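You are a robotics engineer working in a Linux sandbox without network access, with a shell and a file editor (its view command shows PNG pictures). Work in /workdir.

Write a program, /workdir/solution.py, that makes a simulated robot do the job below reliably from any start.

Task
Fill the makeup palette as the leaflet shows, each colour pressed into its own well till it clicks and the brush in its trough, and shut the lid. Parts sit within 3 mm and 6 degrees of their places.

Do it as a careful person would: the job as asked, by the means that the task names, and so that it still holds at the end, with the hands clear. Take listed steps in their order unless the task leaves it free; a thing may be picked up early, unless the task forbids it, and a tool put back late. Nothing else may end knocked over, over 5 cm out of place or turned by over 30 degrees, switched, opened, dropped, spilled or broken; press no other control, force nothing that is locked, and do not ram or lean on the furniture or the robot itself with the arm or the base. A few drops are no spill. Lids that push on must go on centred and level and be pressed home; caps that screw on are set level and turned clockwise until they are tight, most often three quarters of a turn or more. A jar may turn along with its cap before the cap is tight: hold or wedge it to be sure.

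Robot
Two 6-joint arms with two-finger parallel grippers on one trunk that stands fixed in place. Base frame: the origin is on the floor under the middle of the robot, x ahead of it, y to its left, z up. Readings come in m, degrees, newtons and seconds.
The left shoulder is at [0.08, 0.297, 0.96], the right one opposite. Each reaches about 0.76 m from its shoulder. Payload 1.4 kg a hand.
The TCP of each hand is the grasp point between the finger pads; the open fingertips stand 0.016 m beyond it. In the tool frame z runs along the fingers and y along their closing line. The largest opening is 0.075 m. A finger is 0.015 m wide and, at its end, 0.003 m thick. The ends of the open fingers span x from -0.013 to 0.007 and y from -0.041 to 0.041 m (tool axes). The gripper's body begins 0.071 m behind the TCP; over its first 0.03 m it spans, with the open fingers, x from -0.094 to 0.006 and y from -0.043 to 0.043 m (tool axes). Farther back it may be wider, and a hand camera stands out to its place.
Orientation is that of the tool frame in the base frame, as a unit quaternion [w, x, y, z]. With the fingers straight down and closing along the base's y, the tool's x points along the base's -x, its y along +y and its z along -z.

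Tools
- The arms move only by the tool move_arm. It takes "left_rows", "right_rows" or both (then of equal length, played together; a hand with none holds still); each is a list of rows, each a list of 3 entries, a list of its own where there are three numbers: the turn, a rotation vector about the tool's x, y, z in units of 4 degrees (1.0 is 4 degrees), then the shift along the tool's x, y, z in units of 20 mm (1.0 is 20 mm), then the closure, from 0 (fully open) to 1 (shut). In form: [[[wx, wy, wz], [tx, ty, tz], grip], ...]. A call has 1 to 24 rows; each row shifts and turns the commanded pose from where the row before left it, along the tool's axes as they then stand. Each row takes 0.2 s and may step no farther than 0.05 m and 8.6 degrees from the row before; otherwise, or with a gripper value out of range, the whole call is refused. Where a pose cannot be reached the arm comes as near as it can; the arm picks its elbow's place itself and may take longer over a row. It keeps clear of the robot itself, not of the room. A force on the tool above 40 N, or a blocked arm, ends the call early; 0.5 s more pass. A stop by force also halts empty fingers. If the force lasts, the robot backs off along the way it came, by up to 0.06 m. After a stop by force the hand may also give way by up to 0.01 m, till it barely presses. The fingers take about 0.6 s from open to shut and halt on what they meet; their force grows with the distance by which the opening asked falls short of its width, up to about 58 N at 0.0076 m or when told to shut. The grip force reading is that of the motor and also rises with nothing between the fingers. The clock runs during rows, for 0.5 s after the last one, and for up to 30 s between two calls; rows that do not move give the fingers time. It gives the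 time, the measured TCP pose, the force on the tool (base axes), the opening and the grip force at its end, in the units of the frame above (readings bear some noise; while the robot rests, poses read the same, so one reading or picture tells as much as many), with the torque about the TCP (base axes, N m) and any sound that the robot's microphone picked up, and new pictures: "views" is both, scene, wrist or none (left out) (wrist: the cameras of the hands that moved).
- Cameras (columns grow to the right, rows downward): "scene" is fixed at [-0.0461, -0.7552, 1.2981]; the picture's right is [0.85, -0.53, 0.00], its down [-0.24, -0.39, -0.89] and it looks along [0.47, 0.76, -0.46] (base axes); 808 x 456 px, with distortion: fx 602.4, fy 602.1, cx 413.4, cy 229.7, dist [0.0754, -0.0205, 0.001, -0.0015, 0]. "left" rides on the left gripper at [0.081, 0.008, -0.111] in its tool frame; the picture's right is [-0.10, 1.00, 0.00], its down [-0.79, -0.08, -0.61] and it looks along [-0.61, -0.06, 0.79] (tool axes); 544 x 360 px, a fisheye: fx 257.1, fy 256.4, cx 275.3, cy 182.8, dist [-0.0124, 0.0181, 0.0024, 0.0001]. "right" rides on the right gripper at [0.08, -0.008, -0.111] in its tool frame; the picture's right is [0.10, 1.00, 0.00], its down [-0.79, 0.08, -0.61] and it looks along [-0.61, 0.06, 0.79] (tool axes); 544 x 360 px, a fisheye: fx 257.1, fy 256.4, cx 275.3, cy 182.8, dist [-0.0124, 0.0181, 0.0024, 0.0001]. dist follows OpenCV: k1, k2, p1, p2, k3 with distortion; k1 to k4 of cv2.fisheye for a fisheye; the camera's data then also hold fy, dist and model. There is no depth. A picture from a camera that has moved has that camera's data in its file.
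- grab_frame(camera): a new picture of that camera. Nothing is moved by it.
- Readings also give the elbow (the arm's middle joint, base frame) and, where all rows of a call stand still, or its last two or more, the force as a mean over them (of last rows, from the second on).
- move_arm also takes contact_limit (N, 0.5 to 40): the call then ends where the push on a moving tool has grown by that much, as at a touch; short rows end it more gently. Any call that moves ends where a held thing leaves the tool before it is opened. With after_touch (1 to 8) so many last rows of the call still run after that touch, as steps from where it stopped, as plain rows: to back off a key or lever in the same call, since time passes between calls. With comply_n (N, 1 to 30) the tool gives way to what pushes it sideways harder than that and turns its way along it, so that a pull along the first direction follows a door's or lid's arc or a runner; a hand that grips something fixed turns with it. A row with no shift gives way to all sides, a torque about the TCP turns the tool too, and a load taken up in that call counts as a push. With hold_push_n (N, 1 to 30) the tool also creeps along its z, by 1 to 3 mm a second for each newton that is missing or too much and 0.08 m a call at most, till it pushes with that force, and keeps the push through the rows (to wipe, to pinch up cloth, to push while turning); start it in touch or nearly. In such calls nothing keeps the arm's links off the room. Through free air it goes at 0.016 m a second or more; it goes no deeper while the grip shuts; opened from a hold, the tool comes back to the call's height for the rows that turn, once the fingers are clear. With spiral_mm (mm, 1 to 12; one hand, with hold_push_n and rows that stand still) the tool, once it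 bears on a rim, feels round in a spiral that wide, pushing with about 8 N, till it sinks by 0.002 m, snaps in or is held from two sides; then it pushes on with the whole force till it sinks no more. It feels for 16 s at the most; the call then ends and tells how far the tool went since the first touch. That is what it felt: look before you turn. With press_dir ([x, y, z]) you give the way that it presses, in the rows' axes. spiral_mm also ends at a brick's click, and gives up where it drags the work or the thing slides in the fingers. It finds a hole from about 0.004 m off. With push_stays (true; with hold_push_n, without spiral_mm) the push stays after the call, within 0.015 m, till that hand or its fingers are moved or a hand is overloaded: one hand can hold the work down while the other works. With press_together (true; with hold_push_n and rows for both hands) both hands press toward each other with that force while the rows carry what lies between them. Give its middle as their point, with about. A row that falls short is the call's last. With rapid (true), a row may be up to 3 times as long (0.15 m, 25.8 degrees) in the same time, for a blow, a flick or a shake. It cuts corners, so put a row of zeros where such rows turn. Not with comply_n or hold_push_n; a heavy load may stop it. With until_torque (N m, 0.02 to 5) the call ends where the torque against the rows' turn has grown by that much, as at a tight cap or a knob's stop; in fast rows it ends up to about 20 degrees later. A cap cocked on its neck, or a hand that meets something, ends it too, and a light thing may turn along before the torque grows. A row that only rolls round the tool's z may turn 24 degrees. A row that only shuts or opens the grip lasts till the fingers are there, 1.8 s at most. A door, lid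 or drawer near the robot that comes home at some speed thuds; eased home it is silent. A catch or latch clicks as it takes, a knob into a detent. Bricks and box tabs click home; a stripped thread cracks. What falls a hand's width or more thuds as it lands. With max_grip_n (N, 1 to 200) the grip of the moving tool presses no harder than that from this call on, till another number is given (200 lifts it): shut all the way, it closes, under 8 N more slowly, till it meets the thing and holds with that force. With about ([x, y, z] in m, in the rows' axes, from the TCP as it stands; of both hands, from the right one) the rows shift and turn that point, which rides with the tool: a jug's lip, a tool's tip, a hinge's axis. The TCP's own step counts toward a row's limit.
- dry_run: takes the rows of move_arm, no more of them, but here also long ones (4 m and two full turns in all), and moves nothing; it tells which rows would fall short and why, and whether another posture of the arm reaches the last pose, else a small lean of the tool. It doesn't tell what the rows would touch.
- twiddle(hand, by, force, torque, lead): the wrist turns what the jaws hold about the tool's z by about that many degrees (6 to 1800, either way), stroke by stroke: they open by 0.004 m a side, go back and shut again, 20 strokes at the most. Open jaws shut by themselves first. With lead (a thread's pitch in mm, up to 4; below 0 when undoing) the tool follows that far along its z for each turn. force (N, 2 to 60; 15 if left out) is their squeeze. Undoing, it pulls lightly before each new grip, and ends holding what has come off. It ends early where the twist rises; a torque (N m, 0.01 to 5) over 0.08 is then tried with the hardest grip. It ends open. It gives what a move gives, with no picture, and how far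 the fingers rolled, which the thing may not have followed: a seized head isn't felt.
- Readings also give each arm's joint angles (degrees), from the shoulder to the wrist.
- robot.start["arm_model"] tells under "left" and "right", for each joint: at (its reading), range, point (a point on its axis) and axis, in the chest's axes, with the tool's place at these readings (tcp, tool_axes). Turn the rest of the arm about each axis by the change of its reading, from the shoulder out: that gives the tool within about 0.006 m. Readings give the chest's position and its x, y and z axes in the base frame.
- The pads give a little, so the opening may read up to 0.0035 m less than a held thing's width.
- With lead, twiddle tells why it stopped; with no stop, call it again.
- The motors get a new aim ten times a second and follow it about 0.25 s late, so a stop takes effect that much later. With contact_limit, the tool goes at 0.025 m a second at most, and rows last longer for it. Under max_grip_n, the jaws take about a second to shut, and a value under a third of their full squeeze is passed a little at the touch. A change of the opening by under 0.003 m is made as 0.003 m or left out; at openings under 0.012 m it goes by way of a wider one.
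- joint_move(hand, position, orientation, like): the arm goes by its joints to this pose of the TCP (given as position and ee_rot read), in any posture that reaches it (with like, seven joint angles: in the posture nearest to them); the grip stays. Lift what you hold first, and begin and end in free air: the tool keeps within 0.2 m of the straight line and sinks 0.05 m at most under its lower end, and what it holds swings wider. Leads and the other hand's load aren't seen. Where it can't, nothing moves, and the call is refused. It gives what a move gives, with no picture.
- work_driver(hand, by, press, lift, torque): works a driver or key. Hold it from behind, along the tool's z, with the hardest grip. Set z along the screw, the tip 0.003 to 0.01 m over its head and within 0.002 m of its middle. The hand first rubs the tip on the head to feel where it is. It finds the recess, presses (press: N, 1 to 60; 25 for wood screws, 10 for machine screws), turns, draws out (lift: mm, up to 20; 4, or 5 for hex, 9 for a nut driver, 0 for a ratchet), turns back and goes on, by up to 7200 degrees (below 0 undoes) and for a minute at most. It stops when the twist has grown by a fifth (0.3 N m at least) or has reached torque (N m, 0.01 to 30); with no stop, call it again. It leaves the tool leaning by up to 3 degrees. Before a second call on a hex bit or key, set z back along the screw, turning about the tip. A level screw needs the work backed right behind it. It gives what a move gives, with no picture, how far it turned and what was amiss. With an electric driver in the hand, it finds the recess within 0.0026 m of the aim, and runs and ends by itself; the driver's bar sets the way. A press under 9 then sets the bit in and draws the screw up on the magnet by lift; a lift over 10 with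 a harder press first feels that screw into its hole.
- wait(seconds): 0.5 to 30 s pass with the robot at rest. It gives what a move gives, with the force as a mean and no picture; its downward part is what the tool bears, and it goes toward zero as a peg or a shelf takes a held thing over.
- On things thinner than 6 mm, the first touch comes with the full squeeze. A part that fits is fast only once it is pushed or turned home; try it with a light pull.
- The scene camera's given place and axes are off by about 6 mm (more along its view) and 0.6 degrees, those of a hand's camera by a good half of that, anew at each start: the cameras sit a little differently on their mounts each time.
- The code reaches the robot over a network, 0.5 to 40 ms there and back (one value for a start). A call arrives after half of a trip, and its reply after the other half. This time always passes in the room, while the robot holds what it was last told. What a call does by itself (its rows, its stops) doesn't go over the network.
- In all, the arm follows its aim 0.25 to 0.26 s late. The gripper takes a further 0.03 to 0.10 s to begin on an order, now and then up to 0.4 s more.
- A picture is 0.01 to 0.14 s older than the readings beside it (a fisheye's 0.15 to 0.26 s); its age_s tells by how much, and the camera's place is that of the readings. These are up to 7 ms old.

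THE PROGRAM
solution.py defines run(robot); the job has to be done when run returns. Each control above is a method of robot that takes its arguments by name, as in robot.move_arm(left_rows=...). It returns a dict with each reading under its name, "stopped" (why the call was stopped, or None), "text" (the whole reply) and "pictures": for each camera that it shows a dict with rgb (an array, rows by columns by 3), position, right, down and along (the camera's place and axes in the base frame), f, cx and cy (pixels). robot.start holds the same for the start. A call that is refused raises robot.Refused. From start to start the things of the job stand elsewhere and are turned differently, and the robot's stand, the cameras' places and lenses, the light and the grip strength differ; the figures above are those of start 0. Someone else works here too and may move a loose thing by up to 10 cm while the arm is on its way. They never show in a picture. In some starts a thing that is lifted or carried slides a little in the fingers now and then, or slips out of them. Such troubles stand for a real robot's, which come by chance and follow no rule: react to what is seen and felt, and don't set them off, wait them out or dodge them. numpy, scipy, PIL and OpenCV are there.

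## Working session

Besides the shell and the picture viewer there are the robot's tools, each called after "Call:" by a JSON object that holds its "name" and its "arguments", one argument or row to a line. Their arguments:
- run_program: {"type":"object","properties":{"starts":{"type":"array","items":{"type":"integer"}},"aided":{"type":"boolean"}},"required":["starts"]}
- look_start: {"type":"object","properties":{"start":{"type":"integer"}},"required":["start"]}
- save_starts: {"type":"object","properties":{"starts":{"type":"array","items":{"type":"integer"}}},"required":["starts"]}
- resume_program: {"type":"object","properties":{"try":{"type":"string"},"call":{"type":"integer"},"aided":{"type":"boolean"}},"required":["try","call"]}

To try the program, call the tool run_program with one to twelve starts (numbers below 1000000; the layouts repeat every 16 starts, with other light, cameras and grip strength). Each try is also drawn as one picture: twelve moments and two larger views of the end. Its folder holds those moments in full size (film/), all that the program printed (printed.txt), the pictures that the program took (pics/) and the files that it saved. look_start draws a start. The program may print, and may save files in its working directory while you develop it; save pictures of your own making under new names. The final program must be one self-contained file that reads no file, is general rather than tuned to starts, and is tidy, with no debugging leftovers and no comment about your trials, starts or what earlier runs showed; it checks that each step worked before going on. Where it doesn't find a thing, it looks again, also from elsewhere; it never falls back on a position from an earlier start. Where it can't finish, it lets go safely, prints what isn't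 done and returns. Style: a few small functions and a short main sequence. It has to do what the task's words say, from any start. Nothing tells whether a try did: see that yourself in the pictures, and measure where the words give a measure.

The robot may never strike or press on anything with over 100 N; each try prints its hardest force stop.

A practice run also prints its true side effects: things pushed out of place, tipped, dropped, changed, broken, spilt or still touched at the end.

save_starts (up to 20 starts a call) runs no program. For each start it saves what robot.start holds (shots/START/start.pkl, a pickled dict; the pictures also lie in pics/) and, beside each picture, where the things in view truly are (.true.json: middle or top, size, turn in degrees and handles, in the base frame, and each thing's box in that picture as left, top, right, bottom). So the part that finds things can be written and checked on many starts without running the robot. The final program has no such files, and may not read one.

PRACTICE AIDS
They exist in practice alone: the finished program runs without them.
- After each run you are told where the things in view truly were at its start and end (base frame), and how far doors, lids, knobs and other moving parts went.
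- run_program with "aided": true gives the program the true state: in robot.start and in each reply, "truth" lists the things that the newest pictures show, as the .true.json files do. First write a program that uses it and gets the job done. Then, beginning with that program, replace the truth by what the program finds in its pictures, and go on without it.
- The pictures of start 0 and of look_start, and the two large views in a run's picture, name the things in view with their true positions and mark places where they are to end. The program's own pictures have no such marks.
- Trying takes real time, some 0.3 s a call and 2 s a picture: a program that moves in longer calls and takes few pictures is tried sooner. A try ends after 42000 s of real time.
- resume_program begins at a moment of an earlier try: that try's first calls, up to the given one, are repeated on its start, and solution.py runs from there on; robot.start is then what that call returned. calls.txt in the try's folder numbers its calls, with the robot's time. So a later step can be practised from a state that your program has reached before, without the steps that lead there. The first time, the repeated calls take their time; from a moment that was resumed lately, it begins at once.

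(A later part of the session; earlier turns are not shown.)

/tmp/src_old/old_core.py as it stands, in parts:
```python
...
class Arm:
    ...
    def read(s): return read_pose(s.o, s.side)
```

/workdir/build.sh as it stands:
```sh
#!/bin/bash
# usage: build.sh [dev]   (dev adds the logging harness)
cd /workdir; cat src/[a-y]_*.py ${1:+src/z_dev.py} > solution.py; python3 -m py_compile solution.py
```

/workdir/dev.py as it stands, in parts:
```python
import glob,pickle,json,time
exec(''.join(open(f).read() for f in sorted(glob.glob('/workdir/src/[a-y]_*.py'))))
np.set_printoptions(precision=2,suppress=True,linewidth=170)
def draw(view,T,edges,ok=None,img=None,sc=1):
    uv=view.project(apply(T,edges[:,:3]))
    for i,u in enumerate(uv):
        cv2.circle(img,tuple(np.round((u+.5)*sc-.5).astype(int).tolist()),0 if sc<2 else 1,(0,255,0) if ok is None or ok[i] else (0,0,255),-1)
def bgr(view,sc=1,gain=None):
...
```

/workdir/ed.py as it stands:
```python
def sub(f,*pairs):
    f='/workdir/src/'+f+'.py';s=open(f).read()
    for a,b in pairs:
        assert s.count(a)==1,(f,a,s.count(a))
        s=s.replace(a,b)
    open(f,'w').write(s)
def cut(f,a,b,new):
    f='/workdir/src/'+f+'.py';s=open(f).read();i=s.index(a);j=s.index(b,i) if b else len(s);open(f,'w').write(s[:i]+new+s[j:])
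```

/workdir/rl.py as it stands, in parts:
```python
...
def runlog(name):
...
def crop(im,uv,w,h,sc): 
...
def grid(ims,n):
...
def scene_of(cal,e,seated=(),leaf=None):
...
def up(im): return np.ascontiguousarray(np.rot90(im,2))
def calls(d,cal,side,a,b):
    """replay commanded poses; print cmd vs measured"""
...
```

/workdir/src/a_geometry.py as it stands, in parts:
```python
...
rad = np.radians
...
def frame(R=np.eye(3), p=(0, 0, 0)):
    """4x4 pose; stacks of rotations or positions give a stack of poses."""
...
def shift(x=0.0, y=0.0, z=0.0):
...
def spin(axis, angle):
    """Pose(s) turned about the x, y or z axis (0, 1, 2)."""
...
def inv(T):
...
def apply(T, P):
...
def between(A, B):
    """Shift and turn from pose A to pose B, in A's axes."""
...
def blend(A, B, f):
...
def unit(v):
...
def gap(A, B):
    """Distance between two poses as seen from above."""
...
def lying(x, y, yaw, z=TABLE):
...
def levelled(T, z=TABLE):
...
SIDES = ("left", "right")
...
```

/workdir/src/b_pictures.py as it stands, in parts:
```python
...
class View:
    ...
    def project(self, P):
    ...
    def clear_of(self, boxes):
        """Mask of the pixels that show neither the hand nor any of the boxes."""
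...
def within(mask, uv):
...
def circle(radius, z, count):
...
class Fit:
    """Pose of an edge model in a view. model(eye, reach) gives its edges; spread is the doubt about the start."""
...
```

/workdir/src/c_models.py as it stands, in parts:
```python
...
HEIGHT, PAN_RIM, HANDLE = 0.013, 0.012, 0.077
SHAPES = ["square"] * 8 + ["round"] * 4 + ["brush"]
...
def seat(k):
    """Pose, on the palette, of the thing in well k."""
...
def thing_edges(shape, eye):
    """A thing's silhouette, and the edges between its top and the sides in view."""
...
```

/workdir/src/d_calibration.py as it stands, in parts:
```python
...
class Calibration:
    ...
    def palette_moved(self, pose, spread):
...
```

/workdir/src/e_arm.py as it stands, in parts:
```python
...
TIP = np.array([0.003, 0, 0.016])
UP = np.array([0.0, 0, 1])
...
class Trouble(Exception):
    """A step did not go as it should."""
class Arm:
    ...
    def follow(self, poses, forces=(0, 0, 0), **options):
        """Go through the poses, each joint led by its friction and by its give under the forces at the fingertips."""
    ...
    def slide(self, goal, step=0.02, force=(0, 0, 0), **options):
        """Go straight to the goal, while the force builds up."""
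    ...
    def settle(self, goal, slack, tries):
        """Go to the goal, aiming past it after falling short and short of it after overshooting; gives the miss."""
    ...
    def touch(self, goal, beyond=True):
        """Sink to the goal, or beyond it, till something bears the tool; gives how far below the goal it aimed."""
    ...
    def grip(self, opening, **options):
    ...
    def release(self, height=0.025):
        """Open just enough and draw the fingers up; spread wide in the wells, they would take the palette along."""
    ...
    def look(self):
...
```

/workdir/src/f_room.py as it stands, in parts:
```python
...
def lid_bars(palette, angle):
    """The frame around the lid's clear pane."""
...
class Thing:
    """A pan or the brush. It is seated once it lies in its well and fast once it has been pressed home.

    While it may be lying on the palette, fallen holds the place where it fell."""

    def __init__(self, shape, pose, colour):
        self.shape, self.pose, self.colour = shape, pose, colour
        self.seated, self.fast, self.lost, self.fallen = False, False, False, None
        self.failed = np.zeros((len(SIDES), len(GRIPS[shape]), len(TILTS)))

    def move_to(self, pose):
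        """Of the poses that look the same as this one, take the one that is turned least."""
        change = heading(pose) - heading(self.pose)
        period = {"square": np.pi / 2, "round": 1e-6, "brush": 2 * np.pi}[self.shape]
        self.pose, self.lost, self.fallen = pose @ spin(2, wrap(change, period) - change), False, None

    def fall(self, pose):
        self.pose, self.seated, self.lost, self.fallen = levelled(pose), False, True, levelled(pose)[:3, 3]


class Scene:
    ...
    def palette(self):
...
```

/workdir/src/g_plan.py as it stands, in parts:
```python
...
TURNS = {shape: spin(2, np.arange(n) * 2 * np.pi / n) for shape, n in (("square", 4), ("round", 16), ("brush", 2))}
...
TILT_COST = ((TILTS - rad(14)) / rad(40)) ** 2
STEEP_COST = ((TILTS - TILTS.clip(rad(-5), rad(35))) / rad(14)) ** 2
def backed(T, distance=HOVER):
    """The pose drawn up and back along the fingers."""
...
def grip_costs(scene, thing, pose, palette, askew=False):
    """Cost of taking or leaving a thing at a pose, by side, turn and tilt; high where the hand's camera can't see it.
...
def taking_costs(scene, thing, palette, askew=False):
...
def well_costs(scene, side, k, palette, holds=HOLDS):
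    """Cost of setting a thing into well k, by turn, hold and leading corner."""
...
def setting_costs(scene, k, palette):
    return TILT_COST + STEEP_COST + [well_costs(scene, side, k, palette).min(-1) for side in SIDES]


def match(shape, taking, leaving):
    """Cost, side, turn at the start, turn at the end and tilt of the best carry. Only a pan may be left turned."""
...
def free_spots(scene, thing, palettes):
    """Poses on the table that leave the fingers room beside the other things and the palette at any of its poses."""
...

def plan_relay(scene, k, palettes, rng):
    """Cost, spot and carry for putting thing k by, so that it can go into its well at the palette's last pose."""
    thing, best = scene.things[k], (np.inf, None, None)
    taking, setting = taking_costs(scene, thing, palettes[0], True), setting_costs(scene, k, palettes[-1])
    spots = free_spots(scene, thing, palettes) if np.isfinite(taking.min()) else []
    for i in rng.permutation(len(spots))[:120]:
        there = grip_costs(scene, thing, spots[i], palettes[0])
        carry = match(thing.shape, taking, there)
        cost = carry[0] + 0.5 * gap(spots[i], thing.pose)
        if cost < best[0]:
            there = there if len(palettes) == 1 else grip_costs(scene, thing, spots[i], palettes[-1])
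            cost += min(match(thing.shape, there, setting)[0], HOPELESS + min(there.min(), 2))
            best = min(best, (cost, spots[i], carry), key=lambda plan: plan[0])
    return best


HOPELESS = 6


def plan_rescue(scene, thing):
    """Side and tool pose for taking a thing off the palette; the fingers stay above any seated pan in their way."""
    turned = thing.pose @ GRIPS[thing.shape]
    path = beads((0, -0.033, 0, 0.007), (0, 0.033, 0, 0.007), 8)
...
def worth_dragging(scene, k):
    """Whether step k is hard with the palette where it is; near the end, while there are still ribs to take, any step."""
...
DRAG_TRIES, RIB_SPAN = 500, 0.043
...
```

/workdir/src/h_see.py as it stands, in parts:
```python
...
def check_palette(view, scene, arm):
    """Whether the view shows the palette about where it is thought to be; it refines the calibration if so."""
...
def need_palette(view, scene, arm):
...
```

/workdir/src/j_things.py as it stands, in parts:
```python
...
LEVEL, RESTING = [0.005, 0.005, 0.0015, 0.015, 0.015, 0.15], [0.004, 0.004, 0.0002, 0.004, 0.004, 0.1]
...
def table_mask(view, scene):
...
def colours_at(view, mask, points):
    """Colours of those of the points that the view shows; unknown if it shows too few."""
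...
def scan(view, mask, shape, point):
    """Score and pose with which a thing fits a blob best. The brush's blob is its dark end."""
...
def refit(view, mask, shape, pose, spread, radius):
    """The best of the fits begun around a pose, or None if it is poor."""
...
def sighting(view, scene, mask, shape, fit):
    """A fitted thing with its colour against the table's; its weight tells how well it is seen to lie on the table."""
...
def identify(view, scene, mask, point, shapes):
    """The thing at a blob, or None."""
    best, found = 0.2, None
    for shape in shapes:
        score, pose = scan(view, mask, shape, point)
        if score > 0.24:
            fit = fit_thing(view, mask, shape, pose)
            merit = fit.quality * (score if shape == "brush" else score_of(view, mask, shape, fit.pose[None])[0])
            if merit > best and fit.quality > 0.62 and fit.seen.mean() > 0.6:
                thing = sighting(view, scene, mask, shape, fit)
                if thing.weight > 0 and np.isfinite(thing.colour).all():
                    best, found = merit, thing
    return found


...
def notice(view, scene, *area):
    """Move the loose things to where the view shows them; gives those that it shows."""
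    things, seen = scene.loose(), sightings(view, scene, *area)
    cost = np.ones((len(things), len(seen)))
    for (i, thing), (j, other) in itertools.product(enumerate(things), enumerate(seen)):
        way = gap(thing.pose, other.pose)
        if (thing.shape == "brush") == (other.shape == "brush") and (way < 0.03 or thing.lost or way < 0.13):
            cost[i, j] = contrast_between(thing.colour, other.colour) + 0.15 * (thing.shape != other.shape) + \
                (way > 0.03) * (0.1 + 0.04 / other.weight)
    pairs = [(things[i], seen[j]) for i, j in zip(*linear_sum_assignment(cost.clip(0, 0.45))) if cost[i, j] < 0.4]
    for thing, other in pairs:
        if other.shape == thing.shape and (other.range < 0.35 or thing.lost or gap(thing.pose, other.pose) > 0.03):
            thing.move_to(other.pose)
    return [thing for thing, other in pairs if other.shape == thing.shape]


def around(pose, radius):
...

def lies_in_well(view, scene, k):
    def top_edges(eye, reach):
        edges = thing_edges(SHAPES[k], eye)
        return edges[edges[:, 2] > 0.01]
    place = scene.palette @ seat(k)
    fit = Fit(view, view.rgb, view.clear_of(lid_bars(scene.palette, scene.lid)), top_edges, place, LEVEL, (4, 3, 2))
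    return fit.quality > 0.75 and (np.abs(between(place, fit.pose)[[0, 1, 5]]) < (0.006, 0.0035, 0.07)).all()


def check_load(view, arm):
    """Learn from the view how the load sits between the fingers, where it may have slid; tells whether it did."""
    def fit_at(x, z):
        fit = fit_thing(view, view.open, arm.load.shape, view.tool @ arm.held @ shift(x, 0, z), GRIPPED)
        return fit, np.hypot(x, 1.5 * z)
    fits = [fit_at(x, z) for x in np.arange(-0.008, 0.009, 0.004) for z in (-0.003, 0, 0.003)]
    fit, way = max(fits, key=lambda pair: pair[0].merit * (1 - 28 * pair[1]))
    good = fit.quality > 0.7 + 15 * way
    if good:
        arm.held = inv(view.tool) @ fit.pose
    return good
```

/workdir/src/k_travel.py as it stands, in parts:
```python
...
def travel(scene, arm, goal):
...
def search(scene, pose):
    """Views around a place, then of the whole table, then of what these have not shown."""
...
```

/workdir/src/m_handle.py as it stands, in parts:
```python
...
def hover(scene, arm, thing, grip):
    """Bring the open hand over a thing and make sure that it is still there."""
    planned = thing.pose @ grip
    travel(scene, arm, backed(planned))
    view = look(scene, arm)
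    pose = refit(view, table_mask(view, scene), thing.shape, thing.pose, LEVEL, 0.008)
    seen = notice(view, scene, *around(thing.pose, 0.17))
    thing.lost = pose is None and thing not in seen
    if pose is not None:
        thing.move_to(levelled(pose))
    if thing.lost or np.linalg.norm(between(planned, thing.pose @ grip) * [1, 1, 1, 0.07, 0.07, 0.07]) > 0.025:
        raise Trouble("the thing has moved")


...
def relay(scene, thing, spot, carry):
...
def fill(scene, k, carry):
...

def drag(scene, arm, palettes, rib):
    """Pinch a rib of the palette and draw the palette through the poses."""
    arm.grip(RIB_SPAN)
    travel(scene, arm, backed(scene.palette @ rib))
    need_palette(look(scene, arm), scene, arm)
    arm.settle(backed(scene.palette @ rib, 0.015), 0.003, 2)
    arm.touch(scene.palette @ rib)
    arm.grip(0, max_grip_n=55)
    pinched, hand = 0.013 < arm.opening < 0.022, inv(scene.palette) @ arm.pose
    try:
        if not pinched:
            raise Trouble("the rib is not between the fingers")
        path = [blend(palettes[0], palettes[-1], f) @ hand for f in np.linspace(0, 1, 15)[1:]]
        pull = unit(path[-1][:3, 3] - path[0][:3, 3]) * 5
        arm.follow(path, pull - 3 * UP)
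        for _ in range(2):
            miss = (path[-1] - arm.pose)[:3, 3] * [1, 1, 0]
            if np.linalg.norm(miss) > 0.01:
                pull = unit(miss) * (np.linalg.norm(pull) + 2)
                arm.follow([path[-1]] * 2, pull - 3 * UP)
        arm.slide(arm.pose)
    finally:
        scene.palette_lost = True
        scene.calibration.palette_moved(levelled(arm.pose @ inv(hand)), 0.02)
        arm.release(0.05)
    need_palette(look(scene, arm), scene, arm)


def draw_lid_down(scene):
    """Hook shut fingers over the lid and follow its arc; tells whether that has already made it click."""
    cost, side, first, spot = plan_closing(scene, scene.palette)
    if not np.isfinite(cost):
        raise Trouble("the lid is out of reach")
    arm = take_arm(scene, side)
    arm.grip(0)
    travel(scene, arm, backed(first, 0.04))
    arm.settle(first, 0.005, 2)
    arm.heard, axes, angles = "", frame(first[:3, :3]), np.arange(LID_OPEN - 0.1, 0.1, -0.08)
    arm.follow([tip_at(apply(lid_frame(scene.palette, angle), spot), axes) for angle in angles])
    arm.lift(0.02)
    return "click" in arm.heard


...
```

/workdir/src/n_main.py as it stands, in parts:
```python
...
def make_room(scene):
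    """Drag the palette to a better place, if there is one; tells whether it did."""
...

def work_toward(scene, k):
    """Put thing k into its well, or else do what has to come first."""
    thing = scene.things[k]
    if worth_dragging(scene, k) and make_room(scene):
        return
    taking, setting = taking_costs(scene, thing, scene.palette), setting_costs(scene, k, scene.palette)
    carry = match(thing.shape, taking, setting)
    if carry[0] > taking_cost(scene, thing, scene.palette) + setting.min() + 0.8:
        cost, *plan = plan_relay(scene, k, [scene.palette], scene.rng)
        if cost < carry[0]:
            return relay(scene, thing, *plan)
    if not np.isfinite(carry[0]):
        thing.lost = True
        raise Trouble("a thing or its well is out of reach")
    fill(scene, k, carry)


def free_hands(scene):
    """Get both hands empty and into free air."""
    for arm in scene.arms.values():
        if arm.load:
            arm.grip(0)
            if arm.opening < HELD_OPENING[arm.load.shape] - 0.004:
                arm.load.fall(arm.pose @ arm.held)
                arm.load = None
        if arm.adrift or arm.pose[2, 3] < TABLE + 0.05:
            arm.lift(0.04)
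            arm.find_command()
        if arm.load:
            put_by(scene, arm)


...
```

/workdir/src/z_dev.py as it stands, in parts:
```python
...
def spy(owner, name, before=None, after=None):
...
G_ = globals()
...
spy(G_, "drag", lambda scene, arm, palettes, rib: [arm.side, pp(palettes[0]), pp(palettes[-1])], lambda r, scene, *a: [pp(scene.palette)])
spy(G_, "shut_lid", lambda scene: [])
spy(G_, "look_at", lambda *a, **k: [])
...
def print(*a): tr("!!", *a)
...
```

```bash
cd /workdir; echo 69; grep -E 'pick_up [0-9]|put_down|plan_|fill|drag|!!' runs/030_start69/trace.txt | cut -c1-90 | awk '$1>900 && $1<1750'; echo 79;  awk '$1>1060 && $1<1315' runs/030_start79/trace.txt | grep -vE 'look ->' | cut -c1-150
```

```text
69
 941.5 675 plan_drag -> ('(0.488,0.059,79)', 'right', [8]) cpu 13
 941.5 675 plan_relay -> 1.68
 959.0 676 pick_up 8 (0.473,0.038,-19) 15
 975.2 688 put_down (0.540,0.225,0)
 989.2 698 drag right (0.592,-0.124,40) (0.488,0.059,79)
1008.1 709 !! Trouble: stopped in row 15 (right hand): the held thing left the tool; the c
1048.6 735 plan_drag -> ('(0.482,0.035,78)', 'right', []) cpu 15
1048.6 735 drag right (0.520,0.017,62) (0.482,0.035,78)
1083.4 748 drag -> (0.500,0.035,70)
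1083.4 748 plan_drag -> ('(0.482,0.028,77)', 'right', []) cpu 14
1083.4 748 drag right (0.500,0.035,70) (0.482,0.028,77)
1114.4 762 drag -> (0.501,0.034,70)
1114.4 762 plan_drag -> ('(0.485,0.035,76)', 'right', []) cpu 16
1114.4 762 drag right (0.501,0.034,70) (0.485,0.035,76)
1149.6 777 drag -> (0.500,0.036,71)
1149.6 777 plan_drag -> ('(0.479,0.040,93)', 'left', []) cpu 15
1168.6 778 drag left (0.500,0.036,71) (0.479,0.040,93)
1187.4 789 !! Trouble: stopped in row 14 (left hand): the held thing left the tool; the co
1224.2 814 fill 8 0.38 left 26.00
1230.6 815  pick_up 8 (0.546,0.222,-0) 2
1294.8 862 fill 9 0.06 right 19.00
1294.8 862  pick_up 9 (0.421,-0.159,1) 0
1344.9 902 fill 10 0.26 right 26.00
1344.9 902  pick_up 10 (0.552,-0.356,-4) 0
1402.1 949 fill 11 0.70 right 33.00
1402.1 949  pick_up 11 (0.485,-0.271,11) 0
1462.6 994 plan_relay -> 6.88
1467.1 995 pick_up 12 (0.684,-0.259,-152) 1
1488.9 1012 put_down (0.565,-0.300,-120)
1502.4 1023 plan_relay -> 6.05
1502.4 1023 pick_up 12 (0.574,-0.305,-120) 1
1522.6 1039 put_down (0.540,-0.300,150)
1535.7 1049 plan_relay -> 6.02
1535.7 1049 pick_up 12 (0.549,-0.303,150) 1
1552.3 1063 put_down (0.540,-0.300,-90)
1567.3 1073 plan_relay -> 6.03
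1567.3 1073 pick_up 12 (0.548,-0.304,-90) 0
1590.8 1089 put_down (0.540,-0.300,-60)
1600.9 1098 plan_relay -> 6.02
1600.9 1098 pick_up 12 (0.547,-0.300,-60) 0
1618.3 1113 put_down (0.540,-0.275,0)
1631.6 1123 plan_relay -> 6.02
1631.6 1123 pick_up 12 (0.546,-0.276,-0) 0
1646.6 1135 put_down (0.565,-0.275,0)
1657.6 1145 plan_relay -> 6.02
1657.6 1145 pick_up 12 (0.572,-0.277,-0) 0
1673.5 1158 put_down (0.565,-0.300,60)
1686.2 1168 plan_relay -> 6.05
1686.2 1168 pick_up 12 (0.571,-0.298,60) 0
1705.6 1185 put_down (0.565,-0.275,30)
1717.8 1195 plan_relay -> 6.01
1717.8 1195 pick_up 12 (0.571,-0.278,30) 0
1735.8 1210 put_down (0.565,-0.275,-30)
1747.8 1220 plan_relay -> 6.02
1747.8 1220 pick_up 12 (0.567,-0.274,-30) 0
79
1060.8 711    settle -> [-0.  -2.5  0.1]
1062.7 713    touch -> 1.00 err [-0.1  2.8 -0.7] F 1.60
1066.4 715   ease_in -> True [-2.3 -0.1 -3.3  0.3  0.4  0.4] F 1.30
1069.2 718 press_home 11
1071.4 719  route -> left 2 [432.5 113.4 795.2] yaw -87 tilt -12
1073.9 721  settle -> [ 1.   0.3 -2.1]
1076.9 724  touch -> 4.00 err [-0.3 -0.5  1.6] F 5.50
1080.7 728  ** None snap
1081.9 729  press -> True max F 17.30
1083.2 730 plan_drag -> ('(0.425,0.048,144)', 'left', []) cpu 4
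1083.2 730 drag left (0.462,0.054,161) (0.425,0.048,144)
1088.2 731  route -> left 2 [347.9  80.9 813.1] yaw -109 tilt -19
1090.5 733  check_palette -> True surprise 1.86 [-10.3  -5.    0.2]
1092.2 734  settle -> [ 0.2 -2.  -1. ]
1095.3 737  touch -> 4.00 err [ 0.4  2.1 -0.2] F 4.30
1103.8 743  check_palette -> True surprise 0.98 [-10.7  -8.2   0.8]
1103.8 743 drag -> (0.427,0.058,148)
1103.8 743 plan_relay -> 4.25
1103.8 743 route -> left 2 [ 240.  300. 1000.] yaw 0 tilt 0
1109.0 744 pick_up 12 (0.497,-0.151,121) 1
1109.9 745  route -> right 2 [ 497.  -149.9  813.5] yaw -59 tilt -5
1113.9 747  refit -> True
1113.9 747  notice -> []
1117.6 749  settle -> [-0.9  3.1  3. ]
1120.6 752  touch -> 4.00 err [-1.6 -3.7  0.3] F 5.50
1120.6 752  feel -> True 0.01
1121.4 753  refit -> False
1124.5 756  settle -> [-1.   2.3 -0. ]
1127.4 758 pick_up -> 12.20 [-2.5  0.  11.5]
1127.4 758 put_down (0.390,-0.225,-60)
1127.4 758  route -> right 4 [ 389.  -223.3  798.5] yaw 120 tilt -5
1136.2 761  check_load -> False x,y,z [-2.5  0.  11.5] tilt 0.92 err vs palette [-19.6   6.5   0.5] true tilt 1
1139.3 764  touch -> 4.00 err [-1.5 -3.9 -0.5] F 9.80
1143.5 768 plan_relay -> 1.18
1143.5 768 route -> right 2 [ 240. -300. 1000.] yaw 0 tilt 0
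1148.3 769 pick_up 12 (0.388,-0.228,-61) 0
1149.6 770 !! Trouble: no clear way
1149.6 770 plan_relay -> 0.85
1149.6 770 pick_up 12 (0.388,-0.228,-61) 0
1152.1 771  route -> right 2 [ 387.1 -227.   813.5] yaw -61 tilt -5
1155.6 773  refit -> True
1155.6 773  notice -> [12]
1159.1 775  settle -> [1.2 1.4 6. ]
1162.0 778  touch -> 4.00 err [-1.3 -2.1  0. ] F 8.40
1162.0 778  feel -> True 0.02
1162.7 779  refit -> True
1164.8 781  settle -> [-1.6  1.   1.1]
1167.5 783 pick_up -> 12.20 [ 1.6  0.  10.4]
1167.5 783 put_down (0.365,-0.175,-30)
1167.5 783  route -> right 2 [ 366.  -175.6  797.5] yaw -30 tilt -5
1170.0 785  check_load -> False x,y,z [ 1.6  0.  10.4] tilt 0.62 err vs palette [-21.6  -2.2   1.9] true tilt 0
1173.2 788  touch -> 4.00 err [ 0.2 -2.5  0.8] F 8.70
1177.6 792 fill 12 0.64 left 26.00
1177.6 792  route -> right 2 [ 240. -300. 1000.] yaw 0 tilt 0
1180.2 793  pick_up 12 (0.365,-0.176,-31) 0
1181.0 794   route -> left 3 [ 354.8 -170.3  813.9] yaw -31 tilt -26
1186.6 796   refit -> True
1186.6 796   notice -> [12]
1189.6 797   settle -> [1.6 0.6 0. ]
1195.3 802   touch -> 10.00 err [-0.2 -0.7  0.1] F 4.00
1195.3 802   feel -> True 0.01
1196.1 803   refit -> True
1198.0 805   settle -> [-0.3 -1.3  0.5]
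1200.7 807  pick_up -> 12.20 [-0.5  0.  12.4]
1200.7 807  set_in 12
1200.7 807   route -> left 4 [353.5 117.1 810.5] yaw -122 tilt -26
1209.2 810   check_load -> True x,y,z [-1.2 -0.3 10.4] tilt 0.94 err vs palette [ 0.7 25.6  1.2] true tilt 0
1209.2 810   check_palette -> True surprise 1.70 [-10.2  -8.    0.9]
1212.9 813   touch -> 4.00 err [1.5 1.4 0.9] F 4.20
1212.9 813   ease_in (-1, -1)
1216.3 816    settle -> [ 0.1 -0.7  0.7]
1218.2 818    touch -> 1.00 err [-1.5  0.4  0.5] F 5.60
1221.9 820   ease_in -> True [-5.7  0.5 -3.   0.9  1.   0.1] F 2.50
1224.8 823 press_home 12
1224.8 823  route -> left 2 [ 240.  300. 1000.] yaw 0 tilt 0
1230.5 825  route -> right 3 [346.2 108.2 795.2] yaw 25 tilt -12
1236.8 828  settle -> [-4.3  1.8  2.4]
1239.8 831  touch -> 4.00 err [ 4.2 -3.6  3.7] F 6.10
1241.7 833  settle -> [-6.7  5.3  4.9]
1243.8 835  touch -> 1.00 err [ 6.  -5.4  4.1] F 2.70
1245.9 837  press -> False max F 9.20
1247.3 838  look_at
1247.3 838   route -> right 3 [ 240. -300. 1000.] yaw 0 tilt 0
1252.9 840   route -> left 2 [347.6 166.7 869.3] yaw -8 tilt 3
1256.1 842   check_palette -> True surprise 0.88 [-10.2  -8.4   1.1]
1256.1 842  lies_in_well -> True
1256.1 842 shut_lid
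1260.0 843  route -> left 3 [238.9 -42.9 903.4] yaw -33 tilt -12
1265.0 845  settle -> [ 2.1 -0.4  0.4]
1273.0 849  route -> left 3 [456.2 111.7 826.2] yaw -25 tilt -12
1276.5 851  settle -> [-0.6 -0.4 -1.8]
1279.1 853  touch -> 1.00 err [-0.3  1.8 10.9] F 6.70
1288.1 862  press -> False max F 31.40
1290.2 864  route -> left 2 [456.2 111.7 826.2] yaw -25 tilt -12
1292.1 866  settle -> [-1.9 -0.5 -2.7]
1294.8 868  touch -> 1.00 err [-1.3  2.3 11.1] F 6.20
1303.8 877  press -> False max F 30.70
1305.2 878  look_at
1306.4 879   route -> left 2 [340.1 133.1 901.7] yaw -108 tilt -3
1310.3 881   check_palette -> True surprise 0.83 [-9.8 -8.4  1. ]
1310.3 881 !! Trouble: the lid has not clicked
1310.3 881 shut_lid
1313.9 882  route -> left 3 [238.5 -42.5 903.4] yaw -33 tilt -12
```

```bash
cd /workdir; export OMP_NUM_THREADS=1 OPENBLAS_NUM_THREADS=1; awk '$1>1105 && $1<1260' runs/030_start79/trace.txt | grep 'look ->'; grep find_things runs/030_start79/trace.txt | cut -c1-400;  grep -n 'notice -> .*12' runs/030_start79/trace.txt | head; cat > /tmp/a.py <<'E'
from rl import *
import re
d,cal,view=runlog('030_start79')
ids=[int(m) for l in open('runs/030_start79/trace.txt') if 1105<float(l.split()[0])<1260 for m in re.findall(r'look -> #(\d+)',l)]
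ims=[]
for i in ids:
    v,e=view(i);t=[t for t in e['truth'] if 'brush' in t['name']][0]
    uv=v.project(np.array(t['centre']));ims.append(crop(bgr(v,2),uv,170,170,2))
grid(ims[:12],4)
E
python /tmp/a.py
```

```text
1113.9 747  look -> #89 right
1121.4 753  look -> #90 right
1136.2 761  look -> #91 right
1155.6 773  look -> #92 right
1162.7 779  look -> #93 right
1170.0 785  look -> #94 right
1186.6 796   look -> #95 left
1196.1 803   look -> #96 left
1209.2 810   look -> #97 left
1256.1 842   look -> #98 left
  35.6  25  find_things
  59.1  29  find_things -> (0.383,0.067,1) (0.321,0.102,26) (0.459,0.399,-4) (0.378,0.196,29) (0.496,0.293,55) (0.432,0.036,-4) (0.405,0.259,-5) (0.499,0.162,47) (0.694,-0.095,0) (0.331,-0.120,0) (0.336,-0.332,-6) (0.325,0.039,-8) (0.504,-0.170,-60) cpu 12
56: 101.6  52  notice -> [0, 3, 5, 7, 12]
607:1155.6 773  notice -> [12]
626:1186.6 796   notice -> [12]
```

View /workdir/v/a.png

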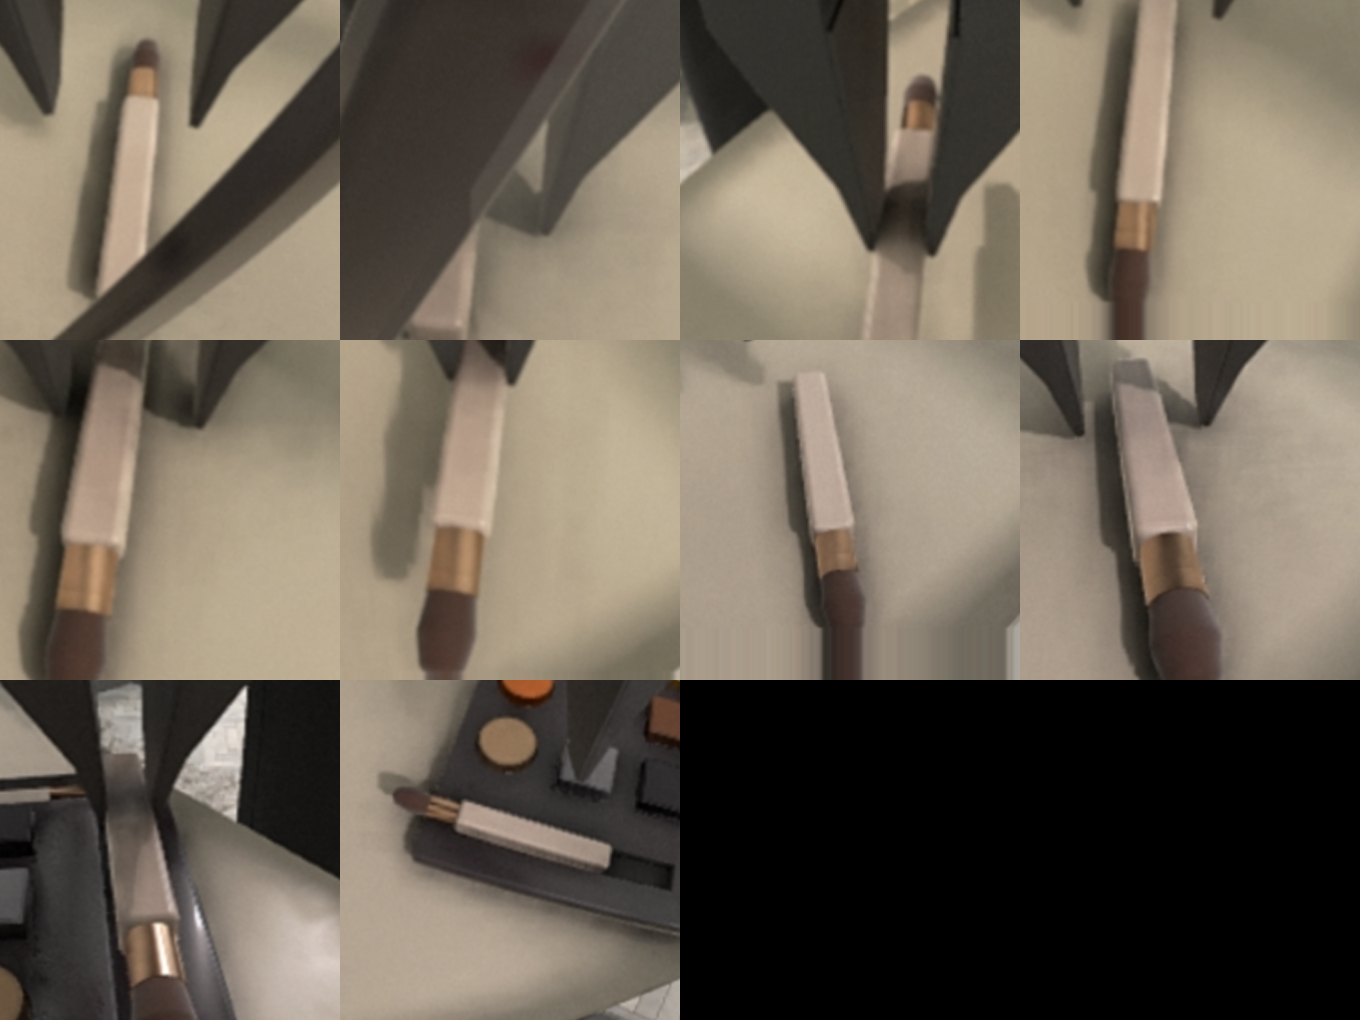

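```bash
cd /workdir; export OMP_NUM_THREADS=1 OPENBLAS_NUM_THREADS=1; sed -n 50,58p runs/030_start79/trace.txt | cut -c1-120; cat > /tmp/a.py <<'E'
from rl import *
import re
REV=shift(HANDLE-0.11)@spin(2,np.pi)
def work(f):
    d,cal,view=runlog(f);out=[]
    for i,e in enumerate(d['views']):
        t=[t for t in e['truth'] if 'brush' in t['name']]
        if not t or t[0]['centre'][2]>.748 or i<10: continue
        v,e=view(i);S,a=scene_of(cal,e);t=t[0];P=lying(*t['centre'][:2],rad(t['yaw']))
        if np.linalg.norm(v.eye-P[:3,3])>.45: continue
        mask=table_mask(v,S)
        if not within(mask,v.project(P[:3,3])): continue
        r=[]
        for Q in (P,P@REV):
            r.append(max(scan(v,mask,'brush',apply(Q,(.043+dx,dy,0)))[0] for dx in (0,) for dy in (-.006,.006)))
        out.append('%d:%.2f/%.2f'%(i,*r))
    return f,out
from multiprocessing import Pool
for f,o in Pool(2).imap(work,['030_start79','030_start73','030_start75','030_start78','029_start67','029_start70','029_start71','029_start72']): print(f,' '.join(o[:26]))
E
time python /tmp/a.py
```

```text
  95.1  46  feel -> True 0.16
  98.0  49 plan_relay -> 0.36
  98.0  49 pick_up 5 (0.432,0.036,-4) 0
  99.1  50  route -> left 2 [424.3  36.8 814.1] yaw -4 tilt -19
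 101.6  52  look -> #14 left
 101.6  52  refit -> True
 101.6  52  notice -> [0, 3, 5, 7, 12]
 103.7  53  settle -> [0.9 2.1 0.2]
 107.0  56  touch -> 4.00 err [-0.4 -2.6  0.2] F 4.60
030_start79 10:0.31/0.08 11:0.41/0.23 12:0.28/0.32 14:0.39/0.22 15:0.22/0.37 17:0.48/0.19 18:0.58/0.26 22:0.00/0.06 30:0.63/0.19 31:0.40/0.12 34:0.55/0.01 35:0.65/0.00 39:0.40/0.00 42:0.09/0.04 47:0.00/0.00 49:0.25/0.09 56:0.65/0.04 57:0.54/0.02 58:0.49/0.06 62:0.19/0.03 65:0.24/0.08 71:0.15/0.03 77:0.28/0.02 80:0.18/0.06 87:0.17/0.08 92:0.64/0.11
030_start73 10:0.66/0.01 13:0.44/0.02 16:0.43/0.08 19:0.54/0.05 28:0.27/0.01 31:0.55/0.08 34:0.51/0.10 37:0.55/0.07 40:0.56/0.00 43:0.42/0.00 45:0.51/0.00 46:0.46/0.03 47:0.37/0.04 50:0.61/0.00 52:0.46/0.02 53:0.48/0.06 55:0.65/0.05 56:0.67/0.11
030_start75 10:0.51/0.29 11:0.53/0.24 57:0.71/0.13 58:0.55/0.09
030_start78 10:0.74/0.00 11:0.76/0.07 12:0.75/0.20 13:0.73/0.12 15:0.69/0.02 16:0.59/0.00 21:0.72/0.00 22:0.52/0.10 24:0.65/0.04 25:0.40/0.14 26:0.68/0.00 27:0.51/0.00 31:0.76/0.06 32:0.64/0.00 33:0.30/0.04 35:0.68/0.00 36:0.56/0.00 38:0.65/0.00 39:0.49/0.04 40:0.61/0.00 41:0.69/0.00 46:0.52/0.08 47:0.62/0.00 48:0.38/0.00 50:0.57/0.01 51:0.27/0.03
029_start67 10:0.63/0.03 19:0.49/0.08 43:0.30/0.14 44:0.63/0.04 45:0.71/0.12 46:0.24/0.12 49:0.68/0.04 50:0.68/0.07
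029_start70 18:0.76/0.13 36:0.56/0.00 37:0.69/0.00 39:0.59/0.00 40:0.69/0.00 42:0.52/0.04 43:0.55/0.11 45:0.70/0.04 46:0.59/0.05 50:0.11/0.14 51:0.67/0.05 52:0.63/0.05 57:0.68/0.02 58:0.66/0.05
029_start71 10:0.58/0.06 25:0.64/0.04 26:0.00/0.06 27:0.00/0.07 32:0.76/0.16 33:0.76/0.31 40:0.76/0.02 48:0.76/0.27 49:0.76/0.44 51:0.57/0.14 52:0.52/0.00 64:0.00/0.05 65:0.39/0.07 67:0.19/0.00 72:0.38/0.10 73:0.00/0.11 74:0.05/0.08 76:0.63/0.00 77:0.55/0.00 84:0.71/0.04 85:0.74/0.09 87:0.68/0.12 88:0.55/0.19
029_start72 18:0.07/0.00 21:0.56/0.25 22:0.25/0.08 23:0.47/0.15 24:0.33/0.15 27:0.57/0.05 33:0.48/0.03 34:0.51/0.00 36:0.38/0.19 39:0.70/0.25 42:0.66/0.18 48:0.35/0.03 49:0.52/0.12 50:0.30/0.07 51:0.00/0.10 56:0.30/0.12 57:0.26/0.09 60:0.43/0.11 63:0.54/0.07 64:0.67/0.17 65:0.56/0.20
real	0m47.031s
user	1m20.661s
sys	0m9.453s
```

```bash
cd /workdir; export OMP_NUM_THREADS=1 OPENBLAS_NUM_THREADS=1; sed -i 's/029/030/' t10.py; python t10.py; cat > /tmp/c.py <<'E'
from rl import *
np.set_printoptions(precision=1,suppress=True,linewidth=200)
d,cal,view=runlog('030_start69')
calls(d,cal,'right',704,709);calls(d,cal,'right',742,748);calls(d,cal,'left',784,789)
for i in (705,706,707,743,744,745,746): print(i,d['log'][i]['o']['right_grasp_force'],d['log'][i]['o']['right_torque'])
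E
python /tmp/c.py
```

```text
030_start69 r rib (-85,-25) yaw 0 tilt -50 move 102mm -44deg op 18.0->14.4 twist -8 miss 30mm -12deg  after 0 26.4 []
704 3 p [ 565.  -200.8  763.4] cmd-meas [-4.2 -1.6 -9.6] dq [-0.1  1.4 -0.6  0.6  0.   0.1] F [-0.3  0.   2.1] op 42.7
705 2 p [ 565.1 -201.3  763.2] cmd-meas [ -1.8  -0.7 -11.8] dq [-0.1  1.6 -0.4 -0.4  0.1  0.1] F [-7.8 -1.   3.9] op 42.7
706 1 p [ 561.2 -200.2  763.2] cmd-meas [  1.9  -1.1 -11.9] dq [-0.1  1.7 -0.4 -1.2 -0.2 -0.1] F [0.1 0.8 4.3] op 17.8
707 15 p [518.8 -24.6 770.9] cmd-meas [0. 0. 0.] dq [0. 0. 0. 0. 0. 0.] F [ 0.8  0.3 -0.2] op 0.0
708 6 p [516.5 -25.9 813.2] cmd-meas [ 4.7  2.  16.6] dq [ 0.1 -1.1 -1.4  1.  -0.6  0. ] F [ 2.4  1.1 -1.6] op 0.0
742 1 p [523.  -61.7 763.9] cmd-meas [ 2.4 -2.4 -9.7] dq [-0.2  1.3 -0.3 -0.9 -0.4  0.1] F [-3.9 -0.7  2.7] op 17.8
743 14 p [512.5 -43.9 766.9] cmd-meas [-31.   21.6 -13. ] dq [2.1 0.6 1.7 0.6 5.8 1.5] F [-1.  -5.   2.7] op 14.4
744 2 p [514.5 -46.1 767. ] cmd-meas [-1.3 -0.8  0.1] dq [ 0.  -0.1  0.1  0.2  0.   0.2] F [-2.7 -0.7 -0.4] op 14.6
745 1 p [514.4 -45.9 767.3] cmd-meas [-1.  -0.7  0.1] dq [ 0.  -0.  -0.   0.3 -0.   0.1] F [-1.6 -0.2  0. ] op 26.6
746 6 p [511.5 -48.7 813.7] cmd-meas [ 5.4  3.6 12.7] dq [ 0.1 -0.3 -2.2  1.3 -0.  -0.1] F [-3.3 -0.8 -2.6] op 26.6
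747 1 p [510.8 -47.7 813.7] cmd-meas [ 5.7  3.2 12.7] dq [-0.  -0.3 -2.2  1.3 -0.  -0. ] F [ 0.6 -1.2 -1.9] op 26.6
784 3 p [546.1  42.  765. ] cmd-meas [ -1.8   2.8 -17.4] dq [ 0.2  2.3 -0.8 -0.3  0.  -0.1] F [ 3.1 -2.4  4.9] op 43.0
785 2 p [547.   43.1 765.2] cmd-meas [ -0.7   1.7 -19.5] dq [ 0.1  2.6 -0.9 -0.8  0.2  0.1] F [ 9.1 -5.9  5.7] op 43.0
786 1 p [544.6  43.6 764.6] cmd-meas [  1.7   1.2 -18.9] dq [ 0.1  2.2 -0.1 -1.9  0.4  0. ] F [-3.3  1.3  6.1] op 17.8
787 14 p [528.5  57.3 772. ] cmd-meas [0. 0. 0.] dq [0. 0. 0. 0. 0. 0.] F [0.2 0.5 0.1] op 0.0
788 6 p [523.7  63.6 814.4] cmd-meas [ 7.6 -5.7 16.8] dq [-0.1 -1.5 -0.6 -0.6 -0.1  0.1] F [-1.4  0.8 -4.4] op 0.0
705 0.0 [0.01, 0.02, -0.06]
706 56.0 [0.02, 0.0, -0.03]
707 43.2 [-0.05, -0.02, 0.0]
743 55.9 [-0.27, -0.13, -0.41]
744 55.9 [-0.19, -0.14, -0.15]
745 0.1 [0.04, -0.04, -0.03]
746 0.0 [0.06, -0.08, -0.01]Traceback (most recent call last):
  File "/workdir/t10.py", line 19, in <module>
    end=next(j for j in range(c+1,c+9) if d['log'][j]['kw'][side+'_rows'][0][2]<1)
  File "/workdir/t10.py", line 19, in <genexpr>
    end=next(j for j in range(c+1,c+9) if d['log'][j]['kw'][side+'_rows'][0][2]<1)
                                          ~~~~~~~~~~~~~~~~~^^^^^^^^^^^^^^
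KeyError: 'right_rows'
```

```bash
cd /workdir; export OMP_NUM_THREADS=1 OPENBLAS_NUM_THREADS=1; cat > /tmp/e.py <<'E'
from ed import *
# brush direction
sub('j_things',('''                thing = sighting(view, scene, mask, shape, fit)
''','''                thing = sighting(view, scene, mask, shape, fit)
                thing.sure = shape != "brush" or score > 0.48
                thing.weight *= 1 if thing.sure else 0.4
'''),
('''        if other.shape == thing.shape and (other.range < 0.35 or thing.lost or gap(thing.pose, other.pose) > 0.03):
            thing.move_to(other.pose)
''','''        news = other.sure and (other.range < 0.35 or gap(thing.pose, other.pose) > 0.03)
        if other.shape == thing.shape and (news or thing.lost):
            thing.move_to(other.pose)
'''))
cut('j_things','def lies_in_well(','def check_load(','''def shows_ferrule(view, mask, pose):
    """Whether there is copper where a brush at this pose has its ferrule."""
    ferrule, handle = (np.log(colours_at(view, mask, apply(pose, circle(0.003, 0.012, 12)[:, :3] + (x, 0, 0)))) @ (1, 0, -1)
                       for x in (0.028, 0))
    return np.percentile(ferrule, 70) - np.median(handle) > 0.15


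def lies_in_well(view, scene, k):
    def top_edges(eye, reach):
        edges = thing_edges(SHAPES[k], eye)
        return edges[edges[:, 2] > 0.01]
    place, mask = scene.palette @ seat(k), view.clear_of(lid_bars(scene.palette, scene.lid))
    fit = Fit(view, view.rgb, mask, top_edges, place, LEVEL, (4, 3, 2))
    there = fit.quality > 0.75 and (np.abs(between(place, fit.pose)[[0, 1, 5]]) < (0.006, 0.0035, 0.07)).all()
    return there and (SHAPES[k] != "brush" or shows_ferrule(view, mask, fit.pose))


''')
sub('m_handle',('''    view = look(scene, arm)
    pose = refit(view, table_mask(view, scene), thing.shape, thing.pose, LEVEL, 0.008)
    seen = notice(view, scene, *around(thing.pose, 0.17))
''','''    view, before = look(scene, arm), thing.pose
    seen = notice(view, scene, *around(before, 0.17))
    start = thing.pose if gap(before, thing.pose) < 0.045 else before
    pose = refit(view, table_mask(view, scene), thing.shape, start, LEVEL, 0.008)
'''))
# stranded things
sub('f_room',('''    While it may be lying on the palette, fallen holds the place where it fell."""''',
'''    While it may be lying on the palette, fallen holds the place where it fell. sides are the arms that can get it."""'''),
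('''        self.seated, self.fast, self.lost, self.fallen = False, False, False, None
''','''        self.seated, self.fast, self.lost, self.fallen, self.sides = False, False, False, None, SIDES
'''))
sub('g_plan',('''    return TILT_COST + STEEP_COST + [well_costs(scene, side, k, palette).min(-1) for side in SIDES]
''','''    costs = [well_costs(scene, side, k, palette).min(-1) + (0 if side in scene.things[k].sides else np.inf)
             for side in SIDES]
    return TILT_COST + STEEP_COST + costs
'''))
cut('g_plan','def plan_relay(','HOPELESS = 6','''def plan_relay(scene, k, palettes, rng):
    """Cost, spot and carry for putting thing k by, so that it can go into its well at the palette's last pose."""
    def onward(there):
        return min(match(thing.shape, there, setting)[0], HOPELESS + min(there.min(), 2))
    thing, best = scene.things[k], (np.inf, None, None)
    taking, setting = taking_costs(scene, thing, palettes[0], True), setting_costs(scene, k, palettes[-1])
    spots = free_spots(scene, thing, palettes) if np.isfinite(taking.min()) else []
    for i in rng.permutation(len(spots))[:120]:
        there = grip_costs(scene, thing, spots[i], palettes[0])
        carry = match(thing.shape, taking, there)
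        cost = carry[0] + 0.5 * gap(spots[i], thing.pose)
        if cost >= best[0]:
            continue
        exact = onward(there if len(palettes) == 1 else grip_costs(scene, thing, spots[i], palettes[-1]))
        if cost + exact < best[0]:
            astray = [grip_costs(scene, thing, frame(p=d) @ spots[i], palettes[-1]) for d in circle(0.008, 0, 4)[:, :3]]
            cost += min(onward(np.max(astray, 0)), exact + 1)
            best = min(best, (cost, spots[i], carry), key=lambda plan: plan[0])
    return best


''')
cut('n_main','def work_toward(','def free_hands(','''def work_toward(scene, k):
    """Put thing k into its well, or else do what has to come first."""
    thing = scene.things[k]
    if worth_dragging(scene, k) and make_room(scene):
        return
    thing.sides = SIDES
    taking, setting = taking_costs(scene, thing, scene.palette, True), setting_costs(scene, k, scene.palette)
    carry = match(thing.shape, taking[:, :len(TURNS[thing.shape])], setting)
    if carry[0] > taking.min() + setting.min() + 0.8:
        cost, *plan = plan_relay(scene, k, [scene.palette], scene.rng)
        if cost < carry[0] and (cost < HOPELESS or taking.min() > 1):
            return relay(scene, thing, *plan)
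    if not np.isfinite(carry[0]):
        thing.lost, thing.sides = True, [SIDES[taking.min((1, 2)).argmin()]]
        raise Trouble("a thing or its well is out of reach")
    fill(scene, k, carry)


''')
# dragging
cut('m_handle','def drag(','def draw_lid_down(','''def pinch(arm):
    arm.grip(0, max_grip_n=55)
    if not 0.013 < arm.opening < 0.022:
        raise Trouble("the rib is not between the fingers")


def haul(arm, path):
    """Draw the pinched rib through the poses, as hard as it takes, and pinch it anew when the fingers ride up."""
    def way_to(goal):
        return (goal - arm.pose)[:3, 3] * [1, 1, 0]

    def capped(force, most):
        return unit(force) * min(np.linalg.norm(force), most)
    pull = capped(250 * way_to(path[0]), 5)
    for n, goal in enumerate(path + path[-1:] * 2):
        if n >= len(path) and np.linalg.norm(way_to(goal)) < 0.01:
            break
        if arm.opening < 0.0155:
            arm.slide(arm.pose)
            arm.grip(arm.opening + 0.012)
            arm.slide(arm.pose, force=-6 * UP)
            pinch(arm)
        arm.follow([blend(arm.pose, goal, f) for f in (0.25, 0.5, 0.75, 1)], pull - 4 * UP)
        pull = capped(pull + 150 * way_to(goal), 11)
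    arm.slide(arm.pose)


def drag(scene, arm, palettes, rib):
    """Pinch a rib of the palette and draw the palette through the poses."""
    arm.grip(RIB_SPAN)
    travel(scene, arm, backed(scene.palette @ rib))
    need_palette(look(scene, arm), scene, arm)
    arm.settle(backed(scene.palette @ rib, 0.015), 0.003, 2)
    arm.touch(scene.palette @ rib)
    hand = inv(scene.palette) @ arm.pose
    stages = int(np.linalg.norm(between(arm.pose, palettes[-1] @ hand) / np.repeat([0.035, rad(14)], 3))) + 1
    try:
        pinch(arm)
        haul(arm, [blend(palettes[0], palettes[-1], (n + 1) / stages) @ hand for n in range(stages)])
    finally:
        scene.palette_lost = True
        scene.calibration.palette_moved(levelled(arm.pose @ inv(hand)), 0.02)
        arm.release(0.05)
    need_palette(look(scene, arm), scene, arm)


''')
sub('z_dev',('spy(G_, "shut_lid"','spy(G_, "pinch", None, lambda r, arm: [arm.opening * 1000, apply(arm.pose, TIP) * 1000])\nspy(G_, "shut_lid"'))
E
python /tmp/e.py && python lint.py && ./build.sh dev; cat > /tmp/a.py <<'E'
from rl import *
import re
for f in sorted(glob.glob('runs/0[23]*/trace.txt')):
    if f<'runs/026': continue
    L=open(f).read().split('\n');out=[]
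    for i,l in enumerate(L):
        if 'lies_in_well' in l:
            n=int(re.findall(r'#(\d+)',' '.join(L[i-6:i]))[-1]);k=int(re.findall(r'press_home (\d+)',' '.join(L[:i]))[-1])
            if k==12: out.append((n,l.split()[-1]))
    if not out: continue
    d,cal,view=runlog(f[5:16]);r=[]
    for n,was in out:
        v,e=view(n);S,a=scene_of(cal,e,range(13));check_palette(v,S,a)
        place=S.palette@seat(12);mask=v.clear_of(lid_bars(S.palette,S.lid))
        def top_edges(eye,reach):
            E=thing_edges('brush',eye);return E[E[:,2]>.01]
        P=Fit(v,v.rgb,mask,top_edges,place,LEVEL,(4,3,2)).pose
        fe,h=(np.log(colours_at(v,mask,apply(P,circle(0.003,0.012,12)[:,:3]+(x,0,0))))@(1,0,-1) for x in (.028,0))
        r.append('%s->%s %.2f'%(was,lies_in_well(v,S,12),np.percentile(fe,70)-np.median(h)))
    print(f[5:16],r)
E
python /tmp/a.py
```

```text
unused: {'hold', 'well_rim'}
unused attrs: {'edges'}
long lines: [] lines 2161
026_start54 ['True->True 0.28']
026_start57 ['True->True 0.28']
026_start58 ['True->True 0.32']
026_start61 ['True->True 0.25']
026_start62 ['True->True 0.30']
026_start63 ['True->True 0.27']
027_start59 ['True->True 0.30']
027_start60 ['True->True 0.29']
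027_start64 ['True->True 0.27']
027_start66 ['True->True 0.27']
027_start68 ['True->True 0.25']
028_start65 ['True->True 0.26']
028_start69 ['True->True 0.30']
028_start74 ['True->True 0.29']
028_start77 ['True->True 0.25']
028_start81 ['True->True 0.28']
029_start67 ['True->True 0.31']
029_start70 ['True->True 0.29']
029_start71 ['True->True 0.29']
029_start72 ['True->True 0.32']
029_start76 ['True->True 0.31']
030_start73 ['False->False 0.25', 'True->True 0.24']
030_start75 ['True->True 0.31']
030_start78 ['True->True 0.30']
030_start79 ['True->False -0.09']
```

```bash
cd /workdir; cat > t10.py <<'E'
import sys,glob,re
for f in sorted(glob.glob('runs/%s*/trace.txt'%sys.argv[1])):
    on=False
    for l in open(f):
        if re.search(r' drag [lr]',l): on=True;out=f[5:16]+' '+l.split('drag')[1].strip()
        elif on and 'pinch' in l: out+=' p'+l.split('->')[1].split()[0][:4]
        elif on and ('drag ->' in l or '!!' in l): print(out,l[11:70].strip());on=False
E
```

```text
(no output)
```

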